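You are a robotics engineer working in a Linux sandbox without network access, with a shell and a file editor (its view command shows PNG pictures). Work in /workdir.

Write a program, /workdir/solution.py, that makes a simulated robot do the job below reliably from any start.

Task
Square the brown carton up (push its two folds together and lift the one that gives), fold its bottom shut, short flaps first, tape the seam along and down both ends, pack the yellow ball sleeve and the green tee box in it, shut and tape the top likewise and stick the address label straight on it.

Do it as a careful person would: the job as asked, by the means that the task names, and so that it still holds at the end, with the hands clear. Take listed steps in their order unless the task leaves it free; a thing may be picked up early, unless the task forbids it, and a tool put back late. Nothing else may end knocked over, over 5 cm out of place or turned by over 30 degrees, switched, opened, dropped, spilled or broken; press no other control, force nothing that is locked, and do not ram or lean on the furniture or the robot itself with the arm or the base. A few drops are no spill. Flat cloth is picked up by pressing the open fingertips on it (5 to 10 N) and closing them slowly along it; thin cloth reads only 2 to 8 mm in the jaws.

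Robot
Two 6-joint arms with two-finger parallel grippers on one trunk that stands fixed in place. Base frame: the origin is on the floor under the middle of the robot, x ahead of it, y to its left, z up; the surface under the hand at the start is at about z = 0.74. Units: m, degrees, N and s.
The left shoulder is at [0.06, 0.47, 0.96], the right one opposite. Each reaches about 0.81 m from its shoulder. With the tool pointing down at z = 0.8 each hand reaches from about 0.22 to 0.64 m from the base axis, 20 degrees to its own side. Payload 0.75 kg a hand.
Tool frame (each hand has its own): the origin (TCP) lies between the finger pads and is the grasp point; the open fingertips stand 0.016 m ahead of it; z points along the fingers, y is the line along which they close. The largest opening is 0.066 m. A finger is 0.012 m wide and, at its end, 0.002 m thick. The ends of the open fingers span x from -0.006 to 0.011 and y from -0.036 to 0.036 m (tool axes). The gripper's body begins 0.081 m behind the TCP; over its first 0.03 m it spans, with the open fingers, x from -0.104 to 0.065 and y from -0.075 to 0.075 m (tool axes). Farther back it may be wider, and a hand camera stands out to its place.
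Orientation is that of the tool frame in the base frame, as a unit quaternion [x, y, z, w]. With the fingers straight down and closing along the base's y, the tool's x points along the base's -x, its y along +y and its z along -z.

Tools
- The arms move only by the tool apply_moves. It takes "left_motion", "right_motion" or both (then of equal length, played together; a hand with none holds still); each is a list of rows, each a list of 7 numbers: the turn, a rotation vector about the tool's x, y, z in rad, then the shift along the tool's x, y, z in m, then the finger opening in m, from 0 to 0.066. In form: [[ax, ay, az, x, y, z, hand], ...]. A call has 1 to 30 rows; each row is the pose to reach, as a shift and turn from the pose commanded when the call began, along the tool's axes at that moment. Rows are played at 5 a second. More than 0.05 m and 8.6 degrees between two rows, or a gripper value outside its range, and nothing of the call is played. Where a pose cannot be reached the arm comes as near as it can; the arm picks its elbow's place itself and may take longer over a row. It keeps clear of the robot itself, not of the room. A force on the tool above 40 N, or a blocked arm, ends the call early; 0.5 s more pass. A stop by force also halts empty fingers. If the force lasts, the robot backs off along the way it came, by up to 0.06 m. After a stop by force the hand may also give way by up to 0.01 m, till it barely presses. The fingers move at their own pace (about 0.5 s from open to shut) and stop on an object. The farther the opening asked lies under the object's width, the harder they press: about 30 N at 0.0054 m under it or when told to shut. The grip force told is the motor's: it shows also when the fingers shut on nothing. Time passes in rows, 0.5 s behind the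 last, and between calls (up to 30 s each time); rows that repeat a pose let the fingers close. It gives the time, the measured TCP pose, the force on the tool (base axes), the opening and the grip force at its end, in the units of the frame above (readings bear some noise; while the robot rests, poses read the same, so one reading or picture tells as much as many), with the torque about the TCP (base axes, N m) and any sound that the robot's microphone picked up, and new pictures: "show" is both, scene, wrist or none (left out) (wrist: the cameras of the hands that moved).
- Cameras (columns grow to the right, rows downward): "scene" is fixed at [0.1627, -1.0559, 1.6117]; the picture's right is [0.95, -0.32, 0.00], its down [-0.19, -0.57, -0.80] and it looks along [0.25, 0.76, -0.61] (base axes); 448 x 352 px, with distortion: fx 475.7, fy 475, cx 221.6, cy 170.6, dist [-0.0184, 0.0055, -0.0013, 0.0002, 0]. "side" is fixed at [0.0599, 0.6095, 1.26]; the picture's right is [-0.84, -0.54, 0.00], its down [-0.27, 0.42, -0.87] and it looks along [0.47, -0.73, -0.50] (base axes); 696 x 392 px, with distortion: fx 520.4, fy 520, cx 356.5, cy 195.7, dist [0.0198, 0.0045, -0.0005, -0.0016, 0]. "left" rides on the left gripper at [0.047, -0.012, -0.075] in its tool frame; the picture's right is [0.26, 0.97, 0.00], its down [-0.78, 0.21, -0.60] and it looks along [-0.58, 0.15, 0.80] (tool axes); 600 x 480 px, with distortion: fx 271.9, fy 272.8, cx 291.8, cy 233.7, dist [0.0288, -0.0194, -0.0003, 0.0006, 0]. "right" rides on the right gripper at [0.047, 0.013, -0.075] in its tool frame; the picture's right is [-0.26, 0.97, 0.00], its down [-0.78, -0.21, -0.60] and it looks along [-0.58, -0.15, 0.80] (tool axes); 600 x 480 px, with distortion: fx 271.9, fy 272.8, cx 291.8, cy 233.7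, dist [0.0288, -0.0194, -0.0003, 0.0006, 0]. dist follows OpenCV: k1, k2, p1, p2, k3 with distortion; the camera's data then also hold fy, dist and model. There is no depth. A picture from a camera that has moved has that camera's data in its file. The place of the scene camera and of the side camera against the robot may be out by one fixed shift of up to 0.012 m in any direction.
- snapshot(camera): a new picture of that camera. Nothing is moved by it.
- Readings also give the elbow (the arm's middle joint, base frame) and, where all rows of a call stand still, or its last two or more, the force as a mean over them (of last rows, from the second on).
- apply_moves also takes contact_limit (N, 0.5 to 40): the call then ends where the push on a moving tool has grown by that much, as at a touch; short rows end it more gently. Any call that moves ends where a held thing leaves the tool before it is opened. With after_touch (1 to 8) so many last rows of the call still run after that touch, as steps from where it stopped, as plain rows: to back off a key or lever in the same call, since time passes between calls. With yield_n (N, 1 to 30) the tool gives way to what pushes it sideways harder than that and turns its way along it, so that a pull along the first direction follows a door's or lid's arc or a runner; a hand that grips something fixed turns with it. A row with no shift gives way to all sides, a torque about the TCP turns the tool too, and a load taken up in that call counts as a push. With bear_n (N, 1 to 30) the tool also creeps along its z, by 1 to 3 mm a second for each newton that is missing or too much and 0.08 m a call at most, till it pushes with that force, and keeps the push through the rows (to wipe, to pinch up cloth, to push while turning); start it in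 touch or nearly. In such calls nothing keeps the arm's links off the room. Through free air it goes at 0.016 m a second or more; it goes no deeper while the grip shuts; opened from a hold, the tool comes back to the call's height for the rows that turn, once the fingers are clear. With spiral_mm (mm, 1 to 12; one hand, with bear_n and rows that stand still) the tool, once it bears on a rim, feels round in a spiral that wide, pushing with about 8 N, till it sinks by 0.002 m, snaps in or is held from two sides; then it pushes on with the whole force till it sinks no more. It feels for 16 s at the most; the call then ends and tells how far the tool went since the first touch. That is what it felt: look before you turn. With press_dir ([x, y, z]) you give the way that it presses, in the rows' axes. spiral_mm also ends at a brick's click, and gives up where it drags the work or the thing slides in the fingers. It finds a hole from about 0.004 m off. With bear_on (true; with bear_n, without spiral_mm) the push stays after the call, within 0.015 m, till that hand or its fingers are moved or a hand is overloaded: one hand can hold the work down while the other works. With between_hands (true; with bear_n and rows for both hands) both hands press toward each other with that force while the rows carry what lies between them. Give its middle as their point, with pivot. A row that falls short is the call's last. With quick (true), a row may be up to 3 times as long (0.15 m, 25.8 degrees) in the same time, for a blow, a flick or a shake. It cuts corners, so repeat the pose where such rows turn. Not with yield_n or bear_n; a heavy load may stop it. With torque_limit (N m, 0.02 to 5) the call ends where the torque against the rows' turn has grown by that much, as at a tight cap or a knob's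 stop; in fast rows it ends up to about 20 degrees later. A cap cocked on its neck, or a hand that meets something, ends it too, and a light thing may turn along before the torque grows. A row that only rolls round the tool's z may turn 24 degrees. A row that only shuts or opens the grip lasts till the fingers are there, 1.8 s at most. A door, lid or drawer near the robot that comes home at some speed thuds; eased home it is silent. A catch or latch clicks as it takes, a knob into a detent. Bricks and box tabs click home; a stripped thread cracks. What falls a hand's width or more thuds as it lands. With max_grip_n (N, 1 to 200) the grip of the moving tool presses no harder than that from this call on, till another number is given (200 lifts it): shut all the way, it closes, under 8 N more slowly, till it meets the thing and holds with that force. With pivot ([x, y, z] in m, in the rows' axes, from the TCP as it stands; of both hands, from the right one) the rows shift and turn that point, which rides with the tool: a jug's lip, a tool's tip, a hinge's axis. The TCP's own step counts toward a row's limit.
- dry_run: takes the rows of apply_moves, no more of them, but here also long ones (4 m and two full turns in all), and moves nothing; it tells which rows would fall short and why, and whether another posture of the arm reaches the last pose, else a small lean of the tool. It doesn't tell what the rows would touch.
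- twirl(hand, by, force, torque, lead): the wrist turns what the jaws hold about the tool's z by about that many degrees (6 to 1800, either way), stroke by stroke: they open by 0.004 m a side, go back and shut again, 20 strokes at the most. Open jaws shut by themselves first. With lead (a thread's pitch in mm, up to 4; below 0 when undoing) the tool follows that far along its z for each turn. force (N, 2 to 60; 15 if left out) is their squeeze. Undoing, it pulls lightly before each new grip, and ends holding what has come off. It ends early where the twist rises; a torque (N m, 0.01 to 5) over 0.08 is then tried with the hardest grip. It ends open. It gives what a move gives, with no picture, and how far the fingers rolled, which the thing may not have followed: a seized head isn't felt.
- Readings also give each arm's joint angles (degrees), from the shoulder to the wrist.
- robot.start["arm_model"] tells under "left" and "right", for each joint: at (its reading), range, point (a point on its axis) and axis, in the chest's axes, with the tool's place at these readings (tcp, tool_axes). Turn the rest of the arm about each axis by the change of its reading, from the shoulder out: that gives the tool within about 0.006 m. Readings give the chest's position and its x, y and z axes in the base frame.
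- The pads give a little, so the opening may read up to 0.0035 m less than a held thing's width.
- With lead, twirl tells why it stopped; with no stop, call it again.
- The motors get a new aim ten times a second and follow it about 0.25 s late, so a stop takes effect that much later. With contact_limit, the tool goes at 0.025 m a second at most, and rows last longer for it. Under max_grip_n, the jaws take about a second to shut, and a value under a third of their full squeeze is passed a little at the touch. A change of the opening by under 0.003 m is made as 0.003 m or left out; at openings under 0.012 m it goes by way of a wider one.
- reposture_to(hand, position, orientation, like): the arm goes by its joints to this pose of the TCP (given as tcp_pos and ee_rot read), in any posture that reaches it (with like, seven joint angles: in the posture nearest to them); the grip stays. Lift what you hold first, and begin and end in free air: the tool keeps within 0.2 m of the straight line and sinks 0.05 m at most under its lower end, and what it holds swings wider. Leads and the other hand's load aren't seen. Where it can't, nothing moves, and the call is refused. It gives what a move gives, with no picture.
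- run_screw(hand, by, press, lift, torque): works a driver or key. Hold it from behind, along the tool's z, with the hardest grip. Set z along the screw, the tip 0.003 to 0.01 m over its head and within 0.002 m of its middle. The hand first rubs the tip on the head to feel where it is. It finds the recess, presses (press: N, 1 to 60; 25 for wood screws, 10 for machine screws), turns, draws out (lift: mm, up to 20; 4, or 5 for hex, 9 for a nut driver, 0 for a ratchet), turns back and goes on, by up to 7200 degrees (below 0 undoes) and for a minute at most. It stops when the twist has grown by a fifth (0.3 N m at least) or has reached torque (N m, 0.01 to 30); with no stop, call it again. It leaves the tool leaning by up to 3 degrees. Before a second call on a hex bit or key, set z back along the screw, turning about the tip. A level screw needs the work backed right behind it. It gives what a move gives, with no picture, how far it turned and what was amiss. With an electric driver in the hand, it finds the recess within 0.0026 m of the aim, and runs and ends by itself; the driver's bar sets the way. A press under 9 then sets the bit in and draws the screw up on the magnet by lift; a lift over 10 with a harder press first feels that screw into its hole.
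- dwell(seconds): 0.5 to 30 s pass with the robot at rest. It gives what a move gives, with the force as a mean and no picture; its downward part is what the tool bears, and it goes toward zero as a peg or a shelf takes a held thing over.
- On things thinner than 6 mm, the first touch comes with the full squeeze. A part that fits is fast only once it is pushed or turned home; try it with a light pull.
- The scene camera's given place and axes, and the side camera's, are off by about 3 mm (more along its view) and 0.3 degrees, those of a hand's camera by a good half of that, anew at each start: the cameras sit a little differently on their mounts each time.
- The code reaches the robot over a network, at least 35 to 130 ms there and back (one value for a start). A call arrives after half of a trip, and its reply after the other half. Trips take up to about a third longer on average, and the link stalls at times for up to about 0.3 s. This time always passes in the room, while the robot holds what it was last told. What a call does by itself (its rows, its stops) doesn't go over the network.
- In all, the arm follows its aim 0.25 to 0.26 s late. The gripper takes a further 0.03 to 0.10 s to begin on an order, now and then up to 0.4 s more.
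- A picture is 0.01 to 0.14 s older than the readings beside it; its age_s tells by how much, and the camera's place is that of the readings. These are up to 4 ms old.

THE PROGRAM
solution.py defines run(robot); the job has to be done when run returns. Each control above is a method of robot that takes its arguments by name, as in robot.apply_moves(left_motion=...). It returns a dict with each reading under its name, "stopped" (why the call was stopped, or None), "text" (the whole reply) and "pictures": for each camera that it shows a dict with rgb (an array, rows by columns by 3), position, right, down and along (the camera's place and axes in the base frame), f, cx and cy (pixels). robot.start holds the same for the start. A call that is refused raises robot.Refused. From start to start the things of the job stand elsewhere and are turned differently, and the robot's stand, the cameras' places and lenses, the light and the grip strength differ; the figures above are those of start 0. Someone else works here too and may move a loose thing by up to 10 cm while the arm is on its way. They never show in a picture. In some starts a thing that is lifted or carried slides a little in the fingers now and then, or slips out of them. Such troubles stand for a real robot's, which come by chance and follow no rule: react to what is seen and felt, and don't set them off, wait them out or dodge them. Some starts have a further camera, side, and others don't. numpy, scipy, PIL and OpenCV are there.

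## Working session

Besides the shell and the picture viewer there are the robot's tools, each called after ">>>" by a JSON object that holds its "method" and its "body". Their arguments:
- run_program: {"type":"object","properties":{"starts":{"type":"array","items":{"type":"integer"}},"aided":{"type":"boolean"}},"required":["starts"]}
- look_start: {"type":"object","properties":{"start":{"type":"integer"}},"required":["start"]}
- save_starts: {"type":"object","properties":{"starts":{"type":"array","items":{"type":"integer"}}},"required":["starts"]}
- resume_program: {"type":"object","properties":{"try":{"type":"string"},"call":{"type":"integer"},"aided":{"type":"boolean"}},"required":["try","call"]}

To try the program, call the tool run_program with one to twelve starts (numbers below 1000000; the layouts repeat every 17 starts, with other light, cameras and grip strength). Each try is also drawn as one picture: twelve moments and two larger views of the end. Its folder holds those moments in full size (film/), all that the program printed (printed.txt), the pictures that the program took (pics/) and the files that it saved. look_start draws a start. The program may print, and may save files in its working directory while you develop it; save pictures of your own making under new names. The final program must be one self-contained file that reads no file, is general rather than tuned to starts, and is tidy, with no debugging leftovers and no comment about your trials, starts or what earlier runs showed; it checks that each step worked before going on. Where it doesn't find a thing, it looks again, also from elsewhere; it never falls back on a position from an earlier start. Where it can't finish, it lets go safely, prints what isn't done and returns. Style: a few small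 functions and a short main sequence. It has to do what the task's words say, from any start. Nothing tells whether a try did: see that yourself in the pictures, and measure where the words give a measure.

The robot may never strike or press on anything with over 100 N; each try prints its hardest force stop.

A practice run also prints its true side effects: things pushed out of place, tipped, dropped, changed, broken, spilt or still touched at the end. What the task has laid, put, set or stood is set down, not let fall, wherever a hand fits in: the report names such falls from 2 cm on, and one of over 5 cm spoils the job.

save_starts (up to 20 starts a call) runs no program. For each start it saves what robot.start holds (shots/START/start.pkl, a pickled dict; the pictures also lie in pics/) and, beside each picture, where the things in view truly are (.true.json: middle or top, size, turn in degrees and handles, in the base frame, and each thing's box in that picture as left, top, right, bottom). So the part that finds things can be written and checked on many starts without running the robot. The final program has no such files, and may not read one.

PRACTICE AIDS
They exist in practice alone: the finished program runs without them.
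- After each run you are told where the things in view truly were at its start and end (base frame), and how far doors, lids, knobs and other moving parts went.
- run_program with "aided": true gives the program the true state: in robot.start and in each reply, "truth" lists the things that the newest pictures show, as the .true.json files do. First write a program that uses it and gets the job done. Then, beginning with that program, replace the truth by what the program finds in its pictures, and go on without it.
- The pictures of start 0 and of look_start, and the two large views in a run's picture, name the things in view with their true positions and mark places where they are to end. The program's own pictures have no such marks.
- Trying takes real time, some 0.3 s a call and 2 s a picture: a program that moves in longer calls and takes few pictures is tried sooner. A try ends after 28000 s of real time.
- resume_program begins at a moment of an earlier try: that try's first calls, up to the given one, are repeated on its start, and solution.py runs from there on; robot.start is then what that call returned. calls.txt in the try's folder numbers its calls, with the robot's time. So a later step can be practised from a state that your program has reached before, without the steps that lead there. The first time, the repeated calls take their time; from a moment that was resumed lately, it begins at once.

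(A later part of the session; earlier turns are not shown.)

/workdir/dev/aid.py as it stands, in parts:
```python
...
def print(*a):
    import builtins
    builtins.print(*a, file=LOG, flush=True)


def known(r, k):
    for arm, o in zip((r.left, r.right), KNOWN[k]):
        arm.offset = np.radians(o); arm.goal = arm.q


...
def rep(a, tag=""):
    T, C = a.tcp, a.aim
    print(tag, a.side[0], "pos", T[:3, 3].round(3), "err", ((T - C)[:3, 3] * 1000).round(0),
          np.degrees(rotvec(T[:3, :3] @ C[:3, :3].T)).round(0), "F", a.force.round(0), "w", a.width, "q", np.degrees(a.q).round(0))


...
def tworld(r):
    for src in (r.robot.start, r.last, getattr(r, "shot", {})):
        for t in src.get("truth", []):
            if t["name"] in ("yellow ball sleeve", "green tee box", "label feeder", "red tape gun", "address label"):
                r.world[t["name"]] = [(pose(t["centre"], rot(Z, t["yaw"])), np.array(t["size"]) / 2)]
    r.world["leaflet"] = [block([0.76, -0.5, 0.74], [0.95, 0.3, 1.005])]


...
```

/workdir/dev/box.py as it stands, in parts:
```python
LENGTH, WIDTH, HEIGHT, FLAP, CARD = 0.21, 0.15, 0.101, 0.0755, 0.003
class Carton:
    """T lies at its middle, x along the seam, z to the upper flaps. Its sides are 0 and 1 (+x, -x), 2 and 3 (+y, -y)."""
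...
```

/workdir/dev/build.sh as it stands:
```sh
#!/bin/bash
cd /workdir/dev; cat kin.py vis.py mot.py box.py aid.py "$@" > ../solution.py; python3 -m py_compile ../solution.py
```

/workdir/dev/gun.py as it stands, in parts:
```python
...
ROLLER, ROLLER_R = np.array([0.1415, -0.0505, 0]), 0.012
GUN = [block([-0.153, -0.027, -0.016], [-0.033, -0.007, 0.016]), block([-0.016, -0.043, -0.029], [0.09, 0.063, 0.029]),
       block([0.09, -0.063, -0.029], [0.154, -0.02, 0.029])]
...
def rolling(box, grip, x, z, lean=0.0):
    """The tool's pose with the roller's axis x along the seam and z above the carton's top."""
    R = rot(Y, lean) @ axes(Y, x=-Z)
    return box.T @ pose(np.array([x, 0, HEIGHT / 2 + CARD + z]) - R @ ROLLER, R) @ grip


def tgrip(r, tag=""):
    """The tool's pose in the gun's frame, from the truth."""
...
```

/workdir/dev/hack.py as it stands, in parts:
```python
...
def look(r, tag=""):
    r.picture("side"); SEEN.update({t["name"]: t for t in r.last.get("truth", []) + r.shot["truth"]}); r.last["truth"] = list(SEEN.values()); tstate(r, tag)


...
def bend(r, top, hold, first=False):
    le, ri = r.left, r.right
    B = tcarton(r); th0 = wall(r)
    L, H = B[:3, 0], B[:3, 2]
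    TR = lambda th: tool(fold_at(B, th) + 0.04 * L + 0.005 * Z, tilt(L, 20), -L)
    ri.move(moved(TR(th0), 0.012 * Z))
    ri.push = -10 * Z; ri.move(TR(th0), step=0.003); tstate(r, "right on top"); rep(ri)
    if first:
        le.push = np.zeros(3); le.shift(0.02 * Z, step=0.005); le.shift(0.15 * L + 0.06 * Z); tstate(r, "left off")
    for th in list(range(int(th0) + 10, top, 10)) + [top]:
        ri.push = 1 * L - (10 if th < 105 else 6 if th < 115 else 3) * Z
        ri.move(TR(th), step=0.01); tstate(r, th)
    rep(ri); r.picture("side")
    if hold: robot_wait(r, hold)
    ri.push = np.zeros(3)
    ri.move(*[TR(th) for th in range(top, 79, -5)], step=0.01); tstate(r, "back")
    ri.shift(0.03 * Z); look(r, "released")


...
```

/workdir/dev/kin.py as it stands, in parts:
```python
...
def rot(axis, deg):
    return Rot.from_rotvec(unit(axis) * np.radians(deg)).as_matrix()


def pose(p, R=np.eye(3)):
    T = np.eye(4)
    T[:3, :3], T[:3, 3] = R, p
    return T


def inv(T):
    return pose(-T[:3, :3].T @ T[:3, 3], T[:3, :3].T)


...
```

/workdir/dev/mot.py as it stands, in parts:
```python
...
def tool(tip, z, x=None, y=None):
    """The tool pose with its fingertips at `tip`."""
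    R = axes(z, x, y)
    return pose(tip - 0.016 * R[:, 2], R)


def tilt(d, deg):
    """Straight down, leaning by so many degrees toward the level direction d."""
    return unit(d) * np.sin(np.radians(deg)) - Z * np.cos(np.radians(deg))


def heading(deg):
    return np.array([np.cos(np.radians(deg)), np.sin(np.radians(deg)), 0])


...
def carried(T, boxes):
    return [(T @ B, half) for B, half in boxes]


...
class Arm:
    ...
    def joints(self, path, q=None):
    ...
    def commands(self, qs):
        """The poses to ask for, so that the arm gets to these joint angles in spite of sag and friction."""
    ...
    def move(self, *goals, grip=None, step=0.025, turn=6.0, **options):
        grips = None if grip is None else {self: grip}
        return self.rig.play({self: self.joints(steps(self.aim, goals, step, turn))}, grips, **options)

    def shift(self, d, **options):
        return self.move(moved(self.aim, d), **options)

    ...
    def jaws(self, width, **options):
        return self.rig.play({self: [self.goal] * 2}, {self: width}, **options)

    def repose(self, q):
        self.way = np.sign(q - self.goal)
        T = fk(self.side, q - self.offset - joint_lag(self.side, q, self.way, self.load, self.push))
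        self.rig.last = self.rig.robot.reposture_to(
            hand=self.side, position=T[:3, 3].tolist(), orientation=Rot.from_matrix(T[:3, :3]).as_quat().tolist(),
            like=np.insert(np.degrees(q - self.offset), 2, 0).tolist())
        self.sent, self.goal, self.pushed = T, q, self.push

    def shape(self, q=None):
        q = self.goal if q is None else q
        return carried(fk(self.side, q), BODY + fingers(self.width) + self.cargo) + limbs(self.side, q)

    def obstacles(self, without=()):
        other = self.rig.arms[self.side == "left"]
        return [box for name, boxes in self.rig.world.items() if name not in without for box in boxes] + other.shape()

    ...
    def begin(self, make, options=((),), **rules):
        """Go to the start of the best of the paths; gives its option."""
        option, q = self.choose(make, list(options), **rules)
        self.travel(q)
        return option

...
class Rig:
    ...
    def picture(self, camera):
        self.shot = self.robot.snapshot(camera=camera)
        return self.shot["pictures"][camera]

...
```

>>> {"method": "resume_program", "body": {"try": "runs/043_start13", "call": 294, "aided": true}}

```text
start 13: the program ran to its end; ended at 455 s after 24 calls; force stops 0; side effects: mail carton back bottom is still touched; mail carton front bottom is still touched; mail gun is still touched; picture: runs/044_start13/film.png
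truly, at the start (base frame, m): brown carton middle [0.48, -0.225, 0.742], turned -90.0 degrees; yellow ball sleeve middle [0.494, 0.112, 0.763], turned -171.0 degrees; brown carton inside top [0.435, -0.225, 0.818], turned -90.0 degrees; green tee box middle [0.455, -0.009, 0.755], turned 73.0 degrees; address label middle [0.601, 0.03, 0.815], turned -90.0 degrees; brown carton back bottom flap middle [0.391, -0.375, 0.751], turned to 0.0 degrees (shut 90.0, open 0.0); brown carton front bottom flap middle [0.391, -0.225, 0.742], turned to 0.0 degrees (shut 90.0, open 0.0); brown carton left bottom flap middle [0.395, -0.195, 0.748], turned to 0.0 degrees (shut 90.0, open 0.0); brown carton right bottom flap middle [0.395, -0.405, 0.744], turned to -0.0 degrees (shut 90.0, open 0.0); brown carton back wall middle [0.48, -0.375, 0.751], turned to 178.0 degrees (shut 90.0, open 0.0); brown carton left wall middle [0.48, -0.195, 0.748], turned to 2.0 degrees (shut 90.0, open 0.0); brown carton right wall middle [0.48, -0.405, 0.744], turned to 2.0 degrees (shut 90.0, open 0.0); brown carton back top flap middle [0.569, -0.375, 0.751], turned to 0.0 degrees (shut 90.0, open 0.0); brown carton left top flap middle [0.565, -0.195, 0.748], turned to 0.0 degrees (shut 90.0, open 0.0); brown carton front top flap middle [0.569, -0.225, 0.742], turned to 0.0 degrees (shut 90.0, open 0.0); brown carton right top flap middle [0.565, -0.405, 0.744], turned to -0.0 degrees (shut 90.0, open 0.0)
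truly, at the end (base frame, m): brown carton middle [0.359, -0.097, 0.866], turned -89.0 degrees; yellow ball sleeve middle [0.479, 0.276, 0.763], turned -172.0 degrees; brown carton inside top [0.435, -0.096, 0.911], turned -89.0 degrees; green tee box middle [0.35, 0.292, 0.755], turned 73.0 degrees; address label middle [0.601, 0.03, 0.815], turned -90.0 degrees; brown carton left bottom flap middle [0.435, -0.027, 0.913], turned to 90.0 degrees (shut 90.0, open 0.0); brown carton front bottom flap middle [0.397, -0.097, 0.917], turned to 90.3 degrees (shut 90.0, open 0.0); brown carton back bottom flap middle [0.474, -0.095, 0.917], turned to 90.3 degrees (shut 90.0, open 0.0); brown carton left wall middle [0.434, 0.011, 0.866], turned to 90.0 degrees (shut 90.0, open 0.0); red tape gun middle [0.435, -0.176, 1.072], turned 170.0 degrees; brown carton back wall middle [0.512, -0.095, 0.866], turned to 90.0 degrees (shut 90.0, open 0.0); brown carton right bottom flap middle [0.436, -0.165, 0.913], turned to 90.0 degrees (shut 90.0, open 0.0); brown carton left top flap middle [0.434, 0.01, 0.782], turned to 1.2 degrees (shut 90.0, open 0.0); brown carton right wall middle [0.437, -0.203, 0.866], turned to 90.0 degrees (shut 90.0, open 0.0); brown carton front top flap middle [0.359, -0.097, 0.778], turned to 0.9 degrees (shut 90.0, open 0.0); brown carton right top flap middle [0.437, -0.203, 0.782], turned to 0.0 degrees (shut 90.0, open 0.0)
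truly, parts that move: brown carton back bottom flap turns from 90 (shut) to 0 (open) degrees: 0 at the start, 0 to 90.3 on the way, 90.3 at the end; brown carton front bottom flap turns from 90 (shut) to 0 (open) degrees: 0 at the start, 0 to 90.3 on the way, 90.3 at the end; brown carton left bottom flap turns from 90 (shut) to 0 (open) degrees: 0 at the start, 0 to 90 on the way, 90 at the end; brown carton right bottom flap turns from 90 (shut) to 0 (open) degrees: -0 at the start, -0 to 90 on the way, 90 at the end; brown carton back wall turns from 90 (shut) to 0 (open) degrees: 178 at the start, 89.8 to 178 on the way, 90 at the end; brown carton left wall turns from 90 (shut) to 0 (open) degrees: 2 at the start, 2 to 90.2 on the way, 90 at the end; brown carton right wall turns from 90 (shut) to 0 (open) degrees: 2 at the start, 2 to 90.2 on the way, 90 at the end; brown carton back top flap turns from 90 (shut) to 0 (open) degrees: 0 at the start, 0 to 1 on the way, 0.9 at the end
```

```bash
cd /workdir; d=runs/044_start13; cat $d/log.txt | cut -c1-250; ls $d/pics | grep png | tail -16 | tr '\n' ' '; python3 - <<'E'
import glob, cv2, numpy as np
fs=sorted(glob.glob('/workdir/runs/044_start13/pics/*scene.png'))[-9:]
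ims=[cv2.resize(cv2.imread(f)[0:200,100:330],None,fx=2,fy=2,interpolation=cv2.INTER_CUBIC) for f in fs[1:]]
top=np.vstack([np.hstack(ims[:4]),np.hstack(ims[4:8])])
ls=[cv2.imread(f)[::-1,::-1] for f in sorted(glob.glob('/workdir/runs/044_start13/pics/*left.png'))[-3:]]
b=np.hstack(ls); b=np.pad(b,((0,0),(0,top.shape[1]-b.shape[1]),(0,0)))
cv2.imwrite('/workdir/v/a.png',np.vstack([top,b]))
E
```

```text
 roller [ 462. -259.  883.] grip [-64. -19.  -5.] z [ 0.61  0.   -0.79] F [-1. -0. -5.] M [ 0.08  0.02 -0.06] w 0.0218 err [-0. -0.  0.] [0.359, -0.097, 0.866]
pre roller [ 438. -229.  876.] grip [-64. -20.  -5.] z [ 0.61  0.   -0.79] F [-3. -2. -6.] M [ 0.14 -0.1   0.11] w 0.0218 err [1. 0. 1.] [0.359, -0.097, 0.866]
 roller [ 438. -229.  876.] grip [-64. -20.  -5.] z [ 0.61  0.   -0.79] F [-3. -2. -6.] M [ 0.14 -0.1   0.11] w 0.0218 err [1. 0. 1.] [0.359, -0.097, 0.866]
near roller [ 437. -217.  876.] grip [-64. -20.  -5.] z [ 0.61  0.   -0.79] F [-2. -3. -6.] M [ 0.2  -0.01  0.09] w 0.0218 err [ 0. -0.  1.] [0.359, -0.097, 0.866]
touch roller [ 438. -218.  875.] grip [-64. -20.  -5.] z [ 0.61 -0.   -0.79] F [-3. -5. -5.] M [-0.08 -0.1   0.09] w 0.0218 err [0. 2. 1.] [0.359, -0.097, 0.866]
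up roller [ 434. -216.  891.] grip [-64. -19.  -5.] z [ 0.61  0.   -0.79] F [ 0. -0. -8.] M [-0.18 -0.16  0.07] w 0.0218 err [-1.  4. -2.] [0.359, -0.097, 0.866]
up roller [ 434. -217.  917.] grip [-64. -20.  -5.] z [ 0.61  0.   -0.79] F [ 1. -1. -6.] M [-0.15 -0.13  0.1 ] w 0.0218 err [-1.  5. -1.] [0.359, -0.097, 0.866]
corner roller [ 434. -209.  927.] grip [-64. -20.  -5.] z [ 0.61  0.   -0.79] F [-2. -2. -7.] M [ 0.1  -0.11  0.08] w 0.0218 err [-2.  4. -2.] [0.359, -0.097, 0.866]
top roller [ 437. -206.  928.] grip [-64. -20.  -5.] z [ 0.62 -0.   -0.79] F [-3. -4. -6.] M [ 0.02 -0.1   0.09] w 0.0218 err [ 0.  0. -3.] [0.359, -0.097, 0.866]
top roller [ 436. -175.  931.] grip [-63. -20.  -4.] z [ 0.62 -0.   -0.79] F [-3. -3. -4.] M [ 0.2  -0.05  0.08] w 0.0218 err [-1.  2. -1.] [0.359, -0.097, 0.866]
top roller [ 434. -127.  930.] grip [-63. -20.  -5.] z [ 0.61 -0.   -0.79] F [-3. -4. -4.] M [ 0.22 -0.05  0.1 ] w 0.0218 err [-1.  1. -1.] [0.359, -0.097, 0.866]
['brown carton', 'yellow ball sleeve', 'brown carton inside', 'green tee box', 'address label', 'brown carton left bottom flap', 'brown carton front bottom flap', 'brown carton back bottom flap', 'brown carton left wall', 'red tape gun', 'brown carto
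344_side.png 346_scene.png 348_scene.png 350_scene.png 352_scene.png 354_scene.png 356_scene.png 358_scene.png 359_left.png 361_scene.png 363_scene.png 364_left.png 366_scene.png 367_left.png 368_side.png 
```

View /workdir/v/a.png

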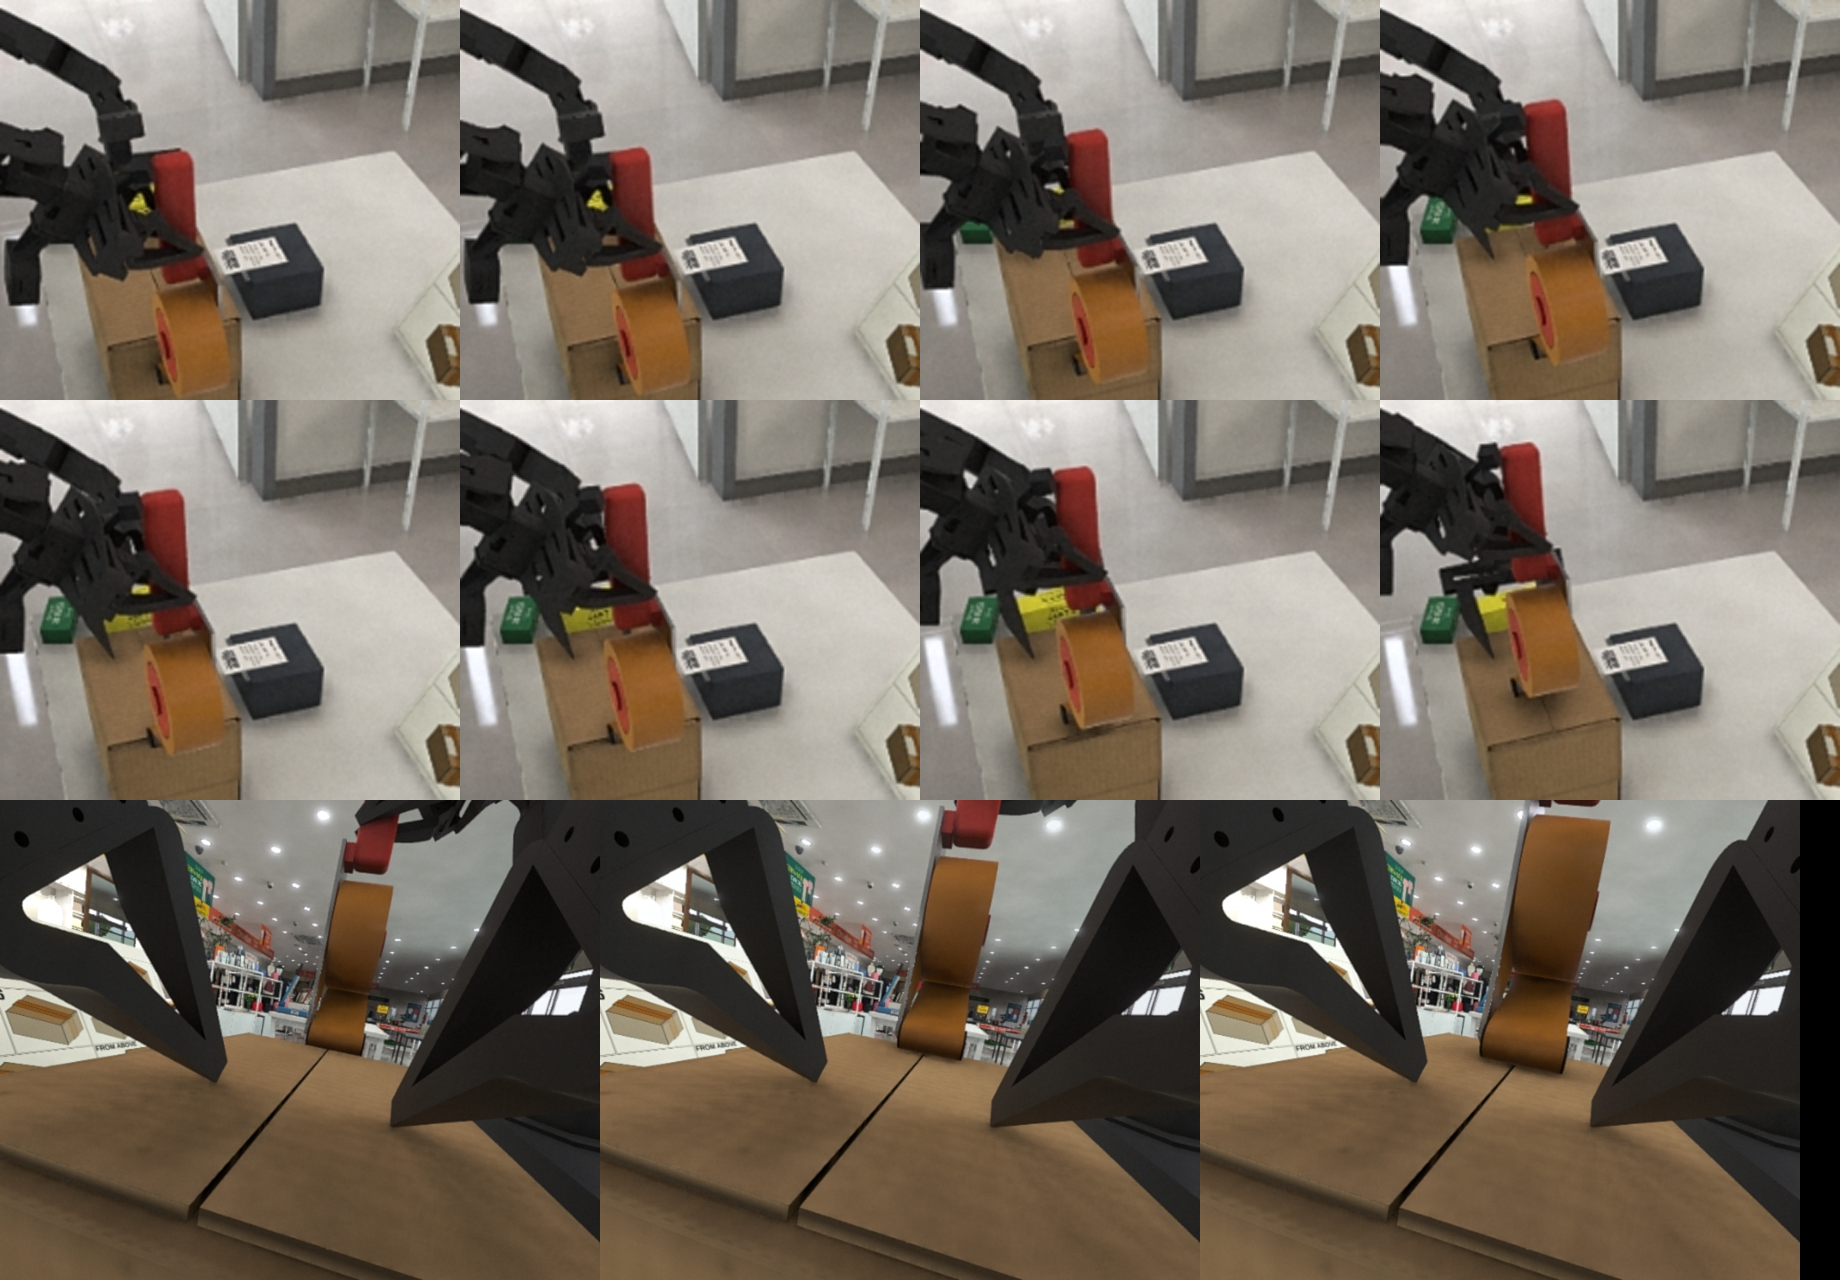

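```bash
cd /workdir/dev; cat > e3.py <<'E'


def run(robot):
    r = Rig(robot); known(r, 13)
    le, ri = r.arms
    ri.load = 0.45; ri.grip = 0.0
    le.push = le.pushed = -16 * Z; le.sent = le.commands([le.q])[0][2]
    ri.repose(ri.goal)
    box = Carton(pose([0.435, -0.096, 0.866], rot(Z, 91)))
    r.picture("scene"); grip = tgrip(r)
    w = -LENGTH / 2 - CARD - ROLLER_R
    P = lambda x, z, lean=0: rolling(box, grip, x, z, lean)
    def go(tag, *T, pic=(), **o):
        ri.move(*T, step=0.005, **o); r.picture("scene"); tgrip(r, tag)
        for p in pic: r.picture(p)
    ri.move(P(w - 0.015, -0.045))
    ri.push = 5 * Y
    go("touch", P(w, -0.045), P(w + 0.004, -0.045))
    go("touch", P(w + 0.012, -0.045))
    go("up", P(w + 0.012, -0.025))
    go("up", P(w + 0.01, -0.005))
    ri.push = 2 * Y - 4 * Z
    go("corner", P(w + 0.006, 0.006))
    ri.push = 1 * Y - 10 * Z
    go("top", P(w + 0.014, 0.010))
    go("top", P(w + 0.04, 0.009), pic=["left"])
    go("top", P(w + 0.09, 0.009), pic=["left", "side"])
E
./build.sh hack.py fold.py gun.py e3.py; cat > ../sc.py <<'E'
import glob, cv2, numpy as np, sys
d=sorted(glob.glob('/workdir/runs/*'))[-1]; n=int(sys.argv[1]) if len(sys.argv)>1 else 8
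r0,r1,c0,c1=map(int,sys.argv[2].split(',')) if len(sys.argv)>2 else (80,230,130,280)
fs=sorted(glob.glob(d+'/pics/*scene.png'))[-n:]
ims=[cv2.resize(cv2.imread(f)[r0:r1,c0:c1],None,fx=2.6,fy=2.6,interpolation=cv2.INTER_CUBIC) for f in fs]
while len(ims)%4: ims.append(ims[0]*0)
cv2.imwrite('/workdir/v/a.png',np.vstack([np.hstack(ims[i:i+4]) for i in range(0,len(ims),4)]))
print(open(d+'/log.txt').read())
E
```

```text
(no output)
```

>>> {"method": "resume_program", "body": {"try": "runs/043_start13", "call": 294, "aided": true}}

```text
start 13: the program ran to its end; ended at 455 s after 22 calls; force stops 0; side effects: mail carton back bottom is still touched; mail carton front bottom is still touched; mail gun is still touched; picture: runs/045_start13/film.png
truly, at the start (base frame, m): brown carton middle [0.48, -0.225, 0.742], turned -90.0 degrees; yellow ball sleeve middle [0.494, 0.112, 0.763], turned -171.0 degrees; brown carton inside top [0.435, -0.225, 0.818], turned -90.0 degrees; green tee box middle [0.455, -0.009, 0.755], turned 73.0 degrees; address label middle [0.601, 0.03, 0.815], turned -90.0 degrees; brown carton back bottom flap middle [0.391, -0.375, 0.751], turned to 0.0 degrees (shut 90.0, open 0.0); brown carton front bottom flap middle [0.391, -0.225, 0.742], turned to 0.0 degrees (shut 90.0, open 0.0); brown carton left bottom flap middle [0.395, -0.195, 0.748], turned to 0.0 degrees (shut 90.0, open 0.0); brown carton right bottom flap middle [0.395, -0.405, 0.744], turned to -0.0 degrees (shut 90.0, open 0.0); brown carton back wall middle [0.48, -0.375, 0.751], turned to 178.0 degrees (shut 90.0, open 0.0); brown carton left wall middle [0.48, -0.195, 0.748], turned to 2.0 degrees (shut 90.0, open 0.0); brown carton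 right wall middle [0.48, -0.405, 0.744], turned to 2.0 degrees (shut 90.0, open 0.0); brown carton back top flap middle [0.569, -0.375, 0.751], turned to 0.0 degrees (shut 90.0, open 0.0); brown carton left top flap middle [0.565, -0.195, 0.748], turned to 0.0 degrees (shut 90.0, open 0.0); brown carton front top flap middle [0.569, -0.225, 0.742], turned to 0.0 degrees (shut 90.0, open 0.0); brown carton right top flap middle [0.565, -0.405, 0.744], turned to -0.0 degrees (shut 90.0, open 0.0)
truly, at the end (base frame, m): brown carton middle [0.359, -0.097, 0.866], turned -89.0 degrees; yellow ball sleeve middle [0.479, 0.276, 0.763], turned -172.0 degrees; brown carton inside top [0.435, -0.096, 0.911], turned -89.0 degrees; green tee box middle [0.35, 0.292, 0.755], turned 73.0 degrees; address label middle [0.601, 0.03, 0.815], turned -90.0 degrees; brown carton left bottom flap middle [0.435, -0.027, 0.913], turned to 90.0 degrees (shut 90.0, open 0.0); brown carton front bottom flap middle [0.397, -0.097, 0.917], turned to 90.3 degrees (shut 90.0, open 0.0); brown carton back bottom flap middle [0.474, -0.095, 0.917], turned to 90.3 degrees (shut 90.0, open 0.0); brown carton left wall middle [0.434, 0.011, 0.866], turned to 90.1 degrees (shut 90.0, open 0.0); red tape gun middle [0.446, -0.216, 1.068], turned -96.0 degrees; brown carton back wall middle [0.512, -0.095, 0.866], turned to 89.9 degrees (shut 90.0, open 0.0); brown carton right bottom flap middle [0.436, -0.165, 0.913], turned to 90.0 degrees (shut 90.0, open 0.0); brown carton left top flap middle [0.434, 0.01, 0.782], turned to 1.2 degrees (shut 90.0, open 0.0); brown carton right wall middle [0.437, -0.203, 0.866], turned to 90.1 degrees (shut 90.0, open 0.0); brown carton front top flap middle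 [0.359, -0.097, 0.778], turned to 0.9 degrees (shut 90.0, open 0.0); brown carton right top flap middle [0.437, -0.203, 0.782], turned to 0.0 degrees (shut 90.0, open 0.0)
truly, parts that move: brown carton back bottom flap turns from 90 (shut) to 0 (open) degrees: 0 at the start, 0 to 90.3 on the way, 90.3 at the end; brown carton front bottom flap turns from 90 (shut) to 0 (open) degrees: 0 at the start, 0 to 90.3 on the way, 90.3 at the end; brown carton left bottom flap turns from 90 (shut) to 0 (open) degrees: 0 at the start, 0 to 90 on the way, 90 at the end; brown carton right bottom flap turns from 90 (shut) to 0 (open) degrees: -0 at the start, -0 to 90 on the way, 90 at the end; brown carton back wall turns from 90 (shut) to 0 (open) degrees: 178 at the start, 89.9 to 178 on the way, 89.9 at the end; brown carton left wall turns from 90 (shut) to 0 (open) degrees: 2 at the start, 2 to 90.1 on the way, 90.1 at the end; brown carton right wall turns from 90 (shut) to 0 (open) degrees: 2 at the start, 2 to 90.1 on the way, 90.1 at the end; brown carton back top flap turns from 90 (shut) to 0 (open) degrees: 0 at the start, 0 to 0 on the way, 0 at the end
```

```bash
cd /workdir; python3 sc.py
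```

```text
 roller [ 462. -259.  883.] grip [-64. -19.  -5.] z [ 0.61  0.   -0.79] F [-1. -0. -5.] M [ 0.08  0.02 -0.06] w 0.0218 err [-0. -0.  0.] [0.359, -0.097, 0.866]
touch roller [ 436. -216.  875.] grip [-64. -19.  -5.] z [ 0.61 -0.   -0.79] F [-3. -6. -6.] M [-0.37 -0.03  0.06] w 0.0218 err [-0.  3.  1.] [0.359, -0.097, 0.866]
touch roller [ 436. -218.  873.] grip [-65. -19.  -5.] z [ 0.61 -0.02 -0.79] F [-3. -6. -4.] M [-0.38 -0.03  0.08] w 0.0221 err [-0.  1.  1.] [0.359, -0.097, 0.866]
up roller [ 435. -218.  889.] grip [-65. -20.  -5.] z [ 0.62 -0.03 -0.79] F [ 0. -2. -8.] M [-0.48 -0.12  0.06] w 0.0223 err [-1.  4. -3.] [0.359, -0.097, 0.866]
up roller [ 437. -216.  909.] grip [-65. -19.  -5.] z [ 0.62 -0.03 -0.78] F [ 1. -2. -6.] M [-0.47 -0.11  0.07] w 0.0223 err [-1.  6. -3.] [0.359, -0.097, 0.866]
corner roller [ 439. -215.  917.] grip [-65. -20.  -5.] z [ 0.64 -0.02 -0.77] F [ 1.  1. -7.] M [ 0.01 -0.05  0.1 ] w 0.0221 err [-1.  3. -7.] [0.359, -0.097, 0.866]
top roller [ 439. -218.  917.] grip [-65. -19.  -5.] z [ 0.64 -0.03 -0.77] F [-2. -4. -6.] M [-0.19 -0.08  0.13] w 0.0221 err [  1.  -2. -10.] [0.359, -0.097, 0.866]
top roller [ 442. -218.  913.] grip [-66. -19.  -5.] z [ 0.63 -0.07 -0.77] F [-3. -8. -6.] M [-0.47 -0.07  0.07] w 0.0229 err [  4.  -8. -11.] [0.359, -0.097, 0.866]
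top roller [ 444. -217.  918.] grip [-67. -21.  -5.] z [ 0.6  -0.16 -0.79] F [ -1. -10.  -5.] M [-0.95 -0.11  0.15] w 0.0265 err [ 10. -16. -10.] [0.359, -0.097, 0.866]
```

View /workdir/v/a.png

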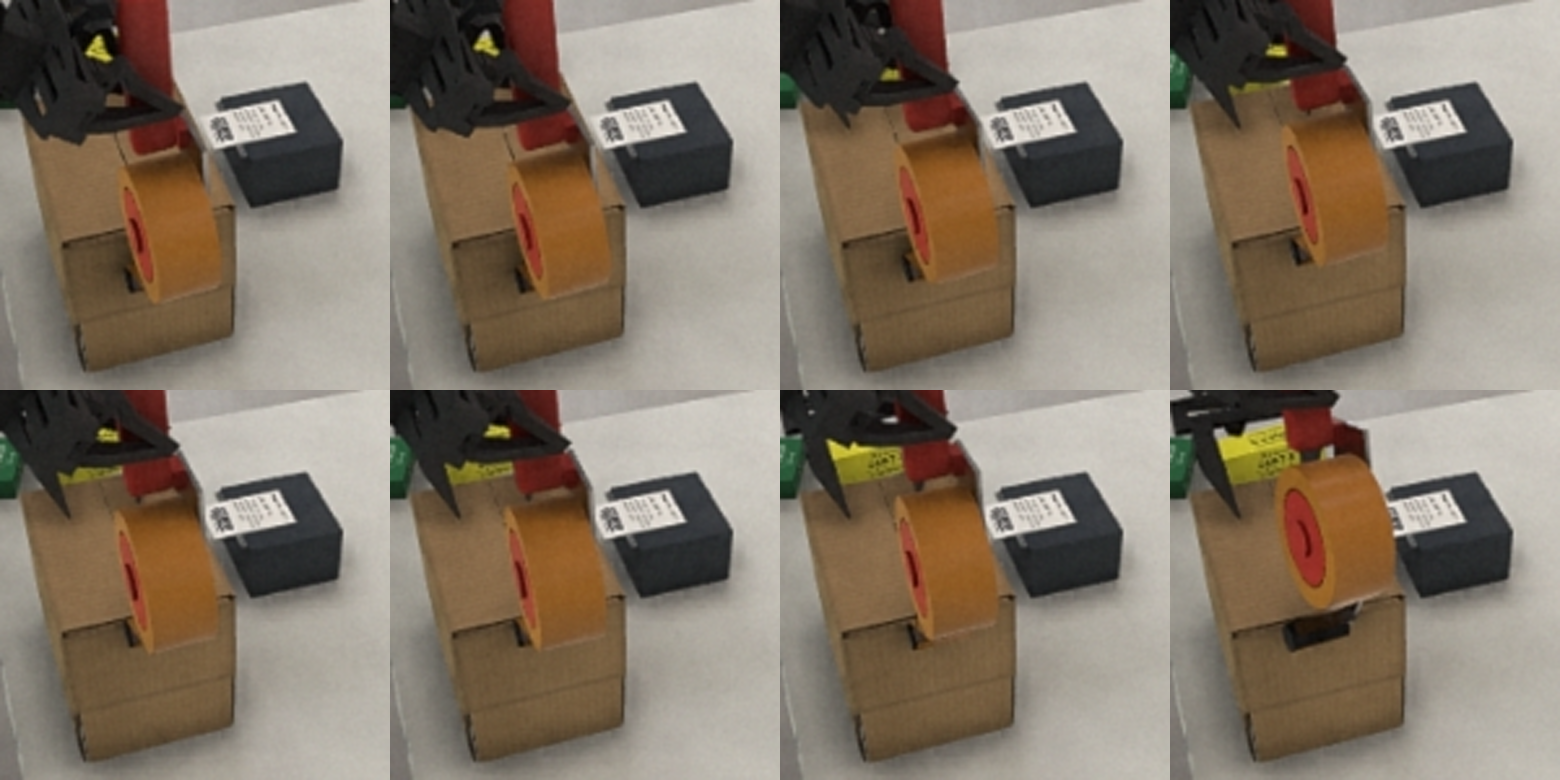

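```bash
cd /workdir; tail -3 runs/044_start13/calls.txt; ls runs/045_start13/film; python3 - <<'E'
import glob, cv2, numpy as np
a=cv2.imread(sorted(glob.glob('/workdir/runs/045_start13/pics/*scene.png'))[-1])[110:180,180:250]
b=cv2.imread('/workdir/runs/043_start13/pics/343_side.png')[100:200,360:460]
c=cv2.imread(sorted(glob.glob('/workdir/runs/044_start13/pics/*side.png'))[-1])[90:210,310:430]
cv2.imwrite('/workdir/v/a.png',np.hstack([cv2.resize(i,(560,560),interpolation=cv2.INTER_CUBIC) for i in (a,b,c)]))
E
cd dev; cat > e3.py <<'E'


def run(robot):
    r = Rig(robot); known(r, 13)
    le, ri = r.arms
    ri.load = 0.45; ri.grip = 0.0
    le.push = le.pushed = -16 * Z; le.sent = le.commands([le.q])[0][2]
    ri.repose(ri.goal)
    box = Carton(pose([0.435, -0.096, 0.866], rot(Z, 91)))
    r.picture("scene"); grip = tgrip(r)
    w = -LENGTH / 2 - CARD - ROLLER_R
    P = lambda x, z, lean=0: rolling(box, grip, x, z, lean)
    def go(tag, *T, pic=(), **o):
        ri.move(*T, step=0.005, **o); r.picture("scene"); tgrip(r, tag)
        for p in pic: r.picture(p)
    ri.move(P(w - 0.015, 0.03), P(-0.1, 0.025))
    go("over", P(-0.1, 0.014))
    for k, f in enumerate((5, 10, 15, 20)):
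        ri.push = -f * Z
        go("press", P(-0.1 + 0.02 * k, 0.011))
        go("roll", P(-0.08 + 0.02 * k, 0.011))
    r.picture("side"); r.picture("left")
E
./build.sh hack.py fold.py gun.py e3.py
```

```text
316 455.2 s snapshot
317 455.3 s snapshot
318 455.3 s snapshot
00_441s.png
01_441s.png
02_444s.png
03_445s.png
04_447s.png
05_448s.png
06_448s.png
07_450s.png
08_451s.png
09_452s.png
10_455s.png
11_455s.png
```

View /workdir/v/a.png

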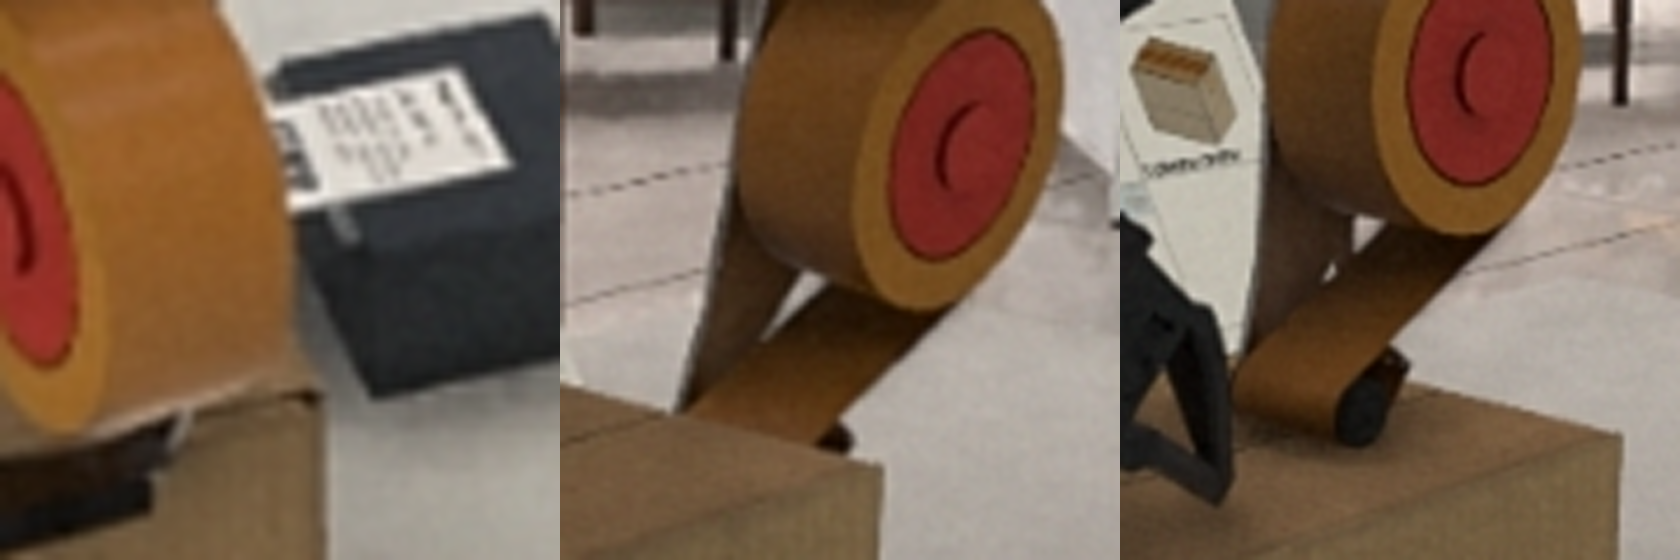

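>>> {"method": "resume_program", "body": {"try": "runs/043_start13", "call": 294, "aided": true}}

```text
start 13: the program ran to its end; ended at 453 s after 23 calls; force stops 0; side effects: mail carton back bottom is still touched; mail carton front bottom is still touched; mail gun is still touched; picture: runs/046_start13/film.png
truly, at the start (base frame, m): brown carton middle [0.48, -0.225, 0.742], turned -90.0 degrees; yellow ball sleeve middle [0.494, 0.112, 0.763], turned -171.0 degrees; brown carton inside top [0.435, -0.225, 0.818], turned -90.0 degrees; green tee box middle [0.455, -0.009, 0.755], turned 73.0 degrees; address label middle [0.601, 0.03, 0.815], turned -90.0 degrees; brown carton back bottom flap middle [0.391, -0.375, 0.751], turned to 0.0 degrees (shut 90.0, open 0.0); brown carton front bottom flap middle [0.391, -0.225, 0.742], turned to 0.0 degrees (shut 90.0, open 0.0); brown carton left bottom flap middle [0.395, -0.195, 0.748], turned to 0.0 degrees (shut 90.0, open 0.0); brown carton right bottom flap middle [0.395, -0.405, 0.744], turned to -0.0 degrees (shut 90.0, open 0.0); brown carton back wall middle [0.48, -0.375, 0.751], turned to 178.0 degrees (shut 90.0, open 0.0); brown carton left wall middle [0.48, -0.195, 0.748], turned to 2.0 degrees (shut 90.0, open 0.0); brown carton right wall middle [0.48, -0.405, 0.744], turned to 2.0 degrees (shut 90.0, open 0.0); brown carton back top flap middle [0.569, -0.375, 0.751], turned to 0.0 degrees (shut 90.0, open 0.0); brown carton left top flap middle [0.565, -0.195, 0.748], turned to 0.0 degrees (shut 90.0, open 0.0); brown carton front top flap middle [0.569, -0.225, 0.742], turned to 0.0 degrees (shut 90.0, open 0.0); brown carton right top flap middle [0.565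, -0.405, 0.744], turned to -0.0 degrees (shut 90.0, open 0.0)
truly, at the end (base frame, m): brown carton middle [0.359, -0.097, 0.866], turned -89.0 degrees; yellow ball sleeve middle [0.479, 0.276, 0.763], turned -172.0 degrees; brown carton inside top [0.435, -0.096, 0.911], turned -89.0 degrees; green tee box middle [0.35, 0.292, 0.755], turned 73.0 degrees; address label middle [0.601, 0.03, 0.815], turned -90.0 degrees; brown carton left bottom flap middle [0.435, -0.027, 0.913], turned to 90.0 degrees (shut 90.0, open 0.0); brown carton front bottom flap middle [0.397, -0.097, 0.917], turned to 90.3 degrees (shut 90.0, open 0.0); brown carton back bottom flap middle [0.474, -0.095, 0.917], turned to 90.3 degrees (shut 90.0, open 0.0); brown carton left wall middle [0.434, 0.011, 0.866], turned to 90.1 degrees (shut 90.0, open 0.0); red tape gun middle [0.44, -0.171, 1.071], turned 114.0 degrees; brown carton back wall middle [0.512, -0.095, 0.866], turned to 89.9 degrees (shut 90.0, open 0.0); brown carton right bottom flap middle [0.436, -0.165, 0.913], turned to 90.1 degrees (shut 90.0, open 0.0); brown carton left top flap middle [0.434, 0.01, 0.782], turned to 1.2 degrees (shut 90.0, open 0.0); brown carton right wall middle [0.437, -0.203, 0.866], turned to 90.1 degrees (shut 90.0, open 0.0); brown carton front top flap middle [0.359, -0.097, 0.778], turned to 0.9 degrees (shut 90.0, open 0.0); brown carton right top flap middle [0.437, -0.203, 0.782], turned to 0.0 degrees (shut 90.0, open 0.0)
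truly, parts that move: brown carton back bottom flap turns from 90 (shut) to 0 (open) degrees: 0 at the start, 0 to 90.3 on the way, 90.3 at the end; brown carton front bottom flap turns from 90 (shut) to 0 (open) degrees: 0 at the start, 0 to 90.3 on the way, 90.3 at the end; brown carton left bottom flap turns from 90 (shut) to 0 (open) degrees: 0 at the start, 0 to 90 on the way, 90 at the end; brown carton right bottom flap turns from 90 (shut) to 0 (open) degrees: -0 at the start, -0 to 90.1 on the way, 90.1 at the end; brown carton back wall turns from 90 (shut) to 0 (open) degrees: 178 at the start, 89.9 to 178 on the way, 89.9 at the end; brown carton left wall turns from 90 (shut) to 0 (open) degrees: 2 at the start, 2 to 90.1 on the way, 90.1 at the end; brown carton right wall turns from 90 (shut) to 0 (open) degrees: 2 at the start, 2 to 90.1 on the way, 90.1 at the end; brown carton back top flap turns from 90 (shut) to 0 (open) degrees: 0 at the start, 0 to 0 on the way, 0 at the end
```

```bash
cd /workdir; python3 sc.py
```

```text
 roller [ 462. -259.  883.] grip [-64. -19.  -5.] z [ 0.61  0.   -0.79] F [-1. -0. -5.] M [ 0.08  0.02 -0.06] w 0.0218 err [-0. -0.  0.] [0.359, -0.097, 0.866]
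over roller [ 437. -194.  934.] grip [-64. -20.  -5.] z [ 0.61  0.   -0.79] F [ 1.  1. -2.] M [ 0.06  0.11 -0.11] w 0.0218 err [0. 0. 0.] [0.359, -0.097, 0.866]
press roller [ 435. -194.  931.] grip [-63. -20.  -5.] z [ 0.61  0.   -0.8 ] F [ 1. -1.  3.] M [ 0.07  0.07 -0.05] w 0.0218 err [-0.  0. -1.] [0.359, -0.097, 0.866]
roll roller [ 437. -175.  931.] grip [-63. -20.  -5.] z [ 0.62  0.   -0.79] F [-3. -4. -3.] M [ 0.23 -0.04  0.12] w 0.0218 err [ 1. -1. -0.] [0.359, -0.097, 0.866]
press roller [ 436. -175.  931.] grip [-63. -20.  -4.] z [ 0.61  0.   -0.79] F [-2. -3.  0.] M [ 0.19 -0.04  0.06] w 0.0218 err [ 1. -1. -1.] [0.359, -0.097, 0.866]
roll roller [ 439. -157.  931.] grip [-63. -20.  -5.] z [ 0.61  0.   -0.79] F [-1. -4.  2.] M [ 0.22 -0.07  0.07] w 0.0218 err [ 2. -3. -1.] [0.359, -0.097, 0.866]
press roller [ 439. -156.  930.] grip [-64. -20.  -5.] z [ 0.61  0.   -0.79] F [-1. -3.  5.] M [0.25 0.04 0.08] w 0.0218 err [ 2. -2. -1.] [0.359, -0.097, 0.866]
roll roller [ 440. -138.  930.] grip [-64. -20.  -5.] z [ 0.61  0.   -0.79] F [-2. -5.  6.] M [ 0.28 -0.05  0.13] w 0.0218 err [ 3. -4. -1.] [0.359, -0.097, 0.866]
press roller [ 441. -135.  931.] grip [-63. -20.  -5.] z [ 0.61  0.01 -0.79] F [-1. -4.  9.] M [ 0.29 -0.2   0.1 ] w 0.0218 err [ 3. -3. -1.] [0.359, -0.097, 0.866]
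roll roller [ 439. -119.  930.] grip [-63. -20.  -5.] z [ 0.61  0.   -0.79] F [-1. -4.  8.] M [ 0.34 -0.09  0.08] w 0.0218 err [ 5. -5. -2.] [0.359, -0.097, 0.866]
```

View /workdir/v/a.png

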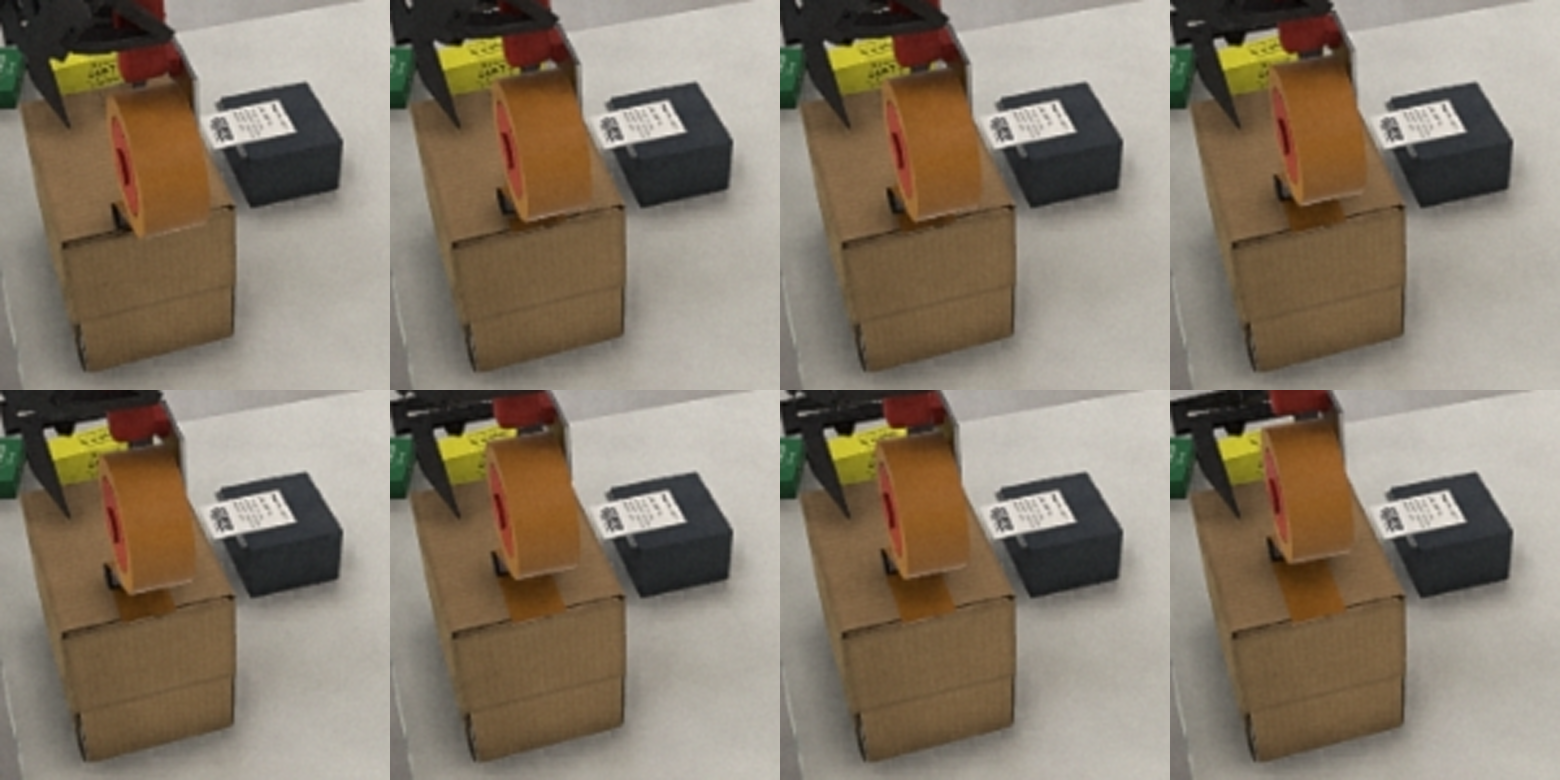

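```bash
cd /workdir; tail -1 runs/046_start13/calls.txt
cd dev; cat >> gun.py <<'E'


def steady(r, box, sweep, force=12):
    """The left hand presses the carton down beside the seam, clear of the gun's sweep."""
    le, ri = r.arms
    boxes = le.obstacles() + [b for q in ri.joints(sweep) for b in ri.shape(q)]
    hand = lambda x, way, lean, roll, z: box.T @ tool(np.array([x, 0.058, HEIGHT / 2 + CARD + z]), tilt(heading(way), lean), x=rot(tilt(heading(way), lean), roll) @ Z)
    o = le.begin(lambda *o: [hand(*o, 0.03), hand(*o, 0)], product((0.05, 0.08), (180, 200, 220, 240), (45, 60), (0, 180)), boxes=boxes, margin=0.03)
    le.jaws(0); le.move(hand(*o, 0.004))
    le.push = -force * Z; le.move(hand(*o, 0.001), hand(*o, 0.001), hand(*o, 0.001)); rep(le)
E
cat > e3.py <<'E'


def run(robot):
    r = Rig(robot); known(r, 13); tworld(r); r.world.pop("red tape gun", None)
    le, ri = r.arms
    ri.load = 0.45; ri.grip = 0.0
    le.push = le.pushed = -16 * Z; le.sent = le.commands([le.q])[0][2]
    ri.push = -12 * Z; ri.repose(ri.goal)
    box = Carton(pose([0.435, -0.096, 0.866], rot(Z, 91)), upper=[90] * 4); r.world["carton"] = box.boxes()
    r.picture("scene"); grip = tgrip(r); ri.cargo = carried(inv(grip), GUN)
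    P = lambda x, z, lean=0: rolling(box, grip, x, z, lean)
    def go(tag, *T, pic=("side",), **o):
        ri.move(*T, step=0.005, **o); r.picture("scene"); tgrip(r, tag); print([l for l in r.last["text"].splitlines() if "sound" in l or "hear" in l])
        for p in pic: r.picture(p)
    le.push = np.zeros(3); le.repose(le.goal); le.shift(0.03 * Z + 0.02 * Y); le.shift(0.06 * Y); look(r, "left off")
    steady(r, box, [P(0, 0.012), P(0.08, 0.012), P(0.155, 0.012), P(0.155, -0.03)])
    go("edge", P(0.1, 0.011))
    ri.push = np.zeros(3)
    go("out", P(0.105, 0.014), P(0.13, 0.014))
    go("out", P(0.152, 0.014))
    for z in (0.0, -0.012, -0.024, -0.036):
        go("down %g" % z, P(0.152, z))
    go("away", P(0.2, -0.03))
E
./build.sh hack.py fold.py gun.py e3.py; python3 mock.py ../runs/046_start13;  grep choose /tmp/mock/log.txt
```

```text
317 453.4 s snapshot
  File "solution.py", line 1045, in run
    steady(r, box, [P(0, 0.012), P(0.08, 0.012), P(0.155, 0.012), P(0.155, -0.03)])
    ~~~~~~^^^^^^^^^^^^^^^^^^^^^^^^^^^^^^^^^^^^^^^^^^^^^^^^^^^^^^^^^^^^^^^^^^^^^^^^^
  File "solution.py", line 1025, in steady
    boxes = le.obstacles() + [b for q in ri.joints(sweep) for b in ri.shape(q)]
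                                         ~~~~~~~~~^^^^^^^
  File "solution.py", line 400, in joints
    raise Failed(f"the {self.side} hand cannot reach {T[:3, 3].round(3)}")
Failed: the right hand cannot reach [0.438 0.028 1.137]

 roller [ 462. -259.  883.] grip [-64. -20.  -5.] z [ 0.61 -0.   -0.79] F [ 4.  3. -4.] M [ 0.12  0.11 -0.09] w 0.0218 err [-0. -0.  0.] [0.359, -0.097, 0.866]
left off t=447 walls 90.1 90.1 | bot LRFB   90   90   90   90 | top    1    0    1    - [0.359, -0.097, 0.866] -89.0 90
```

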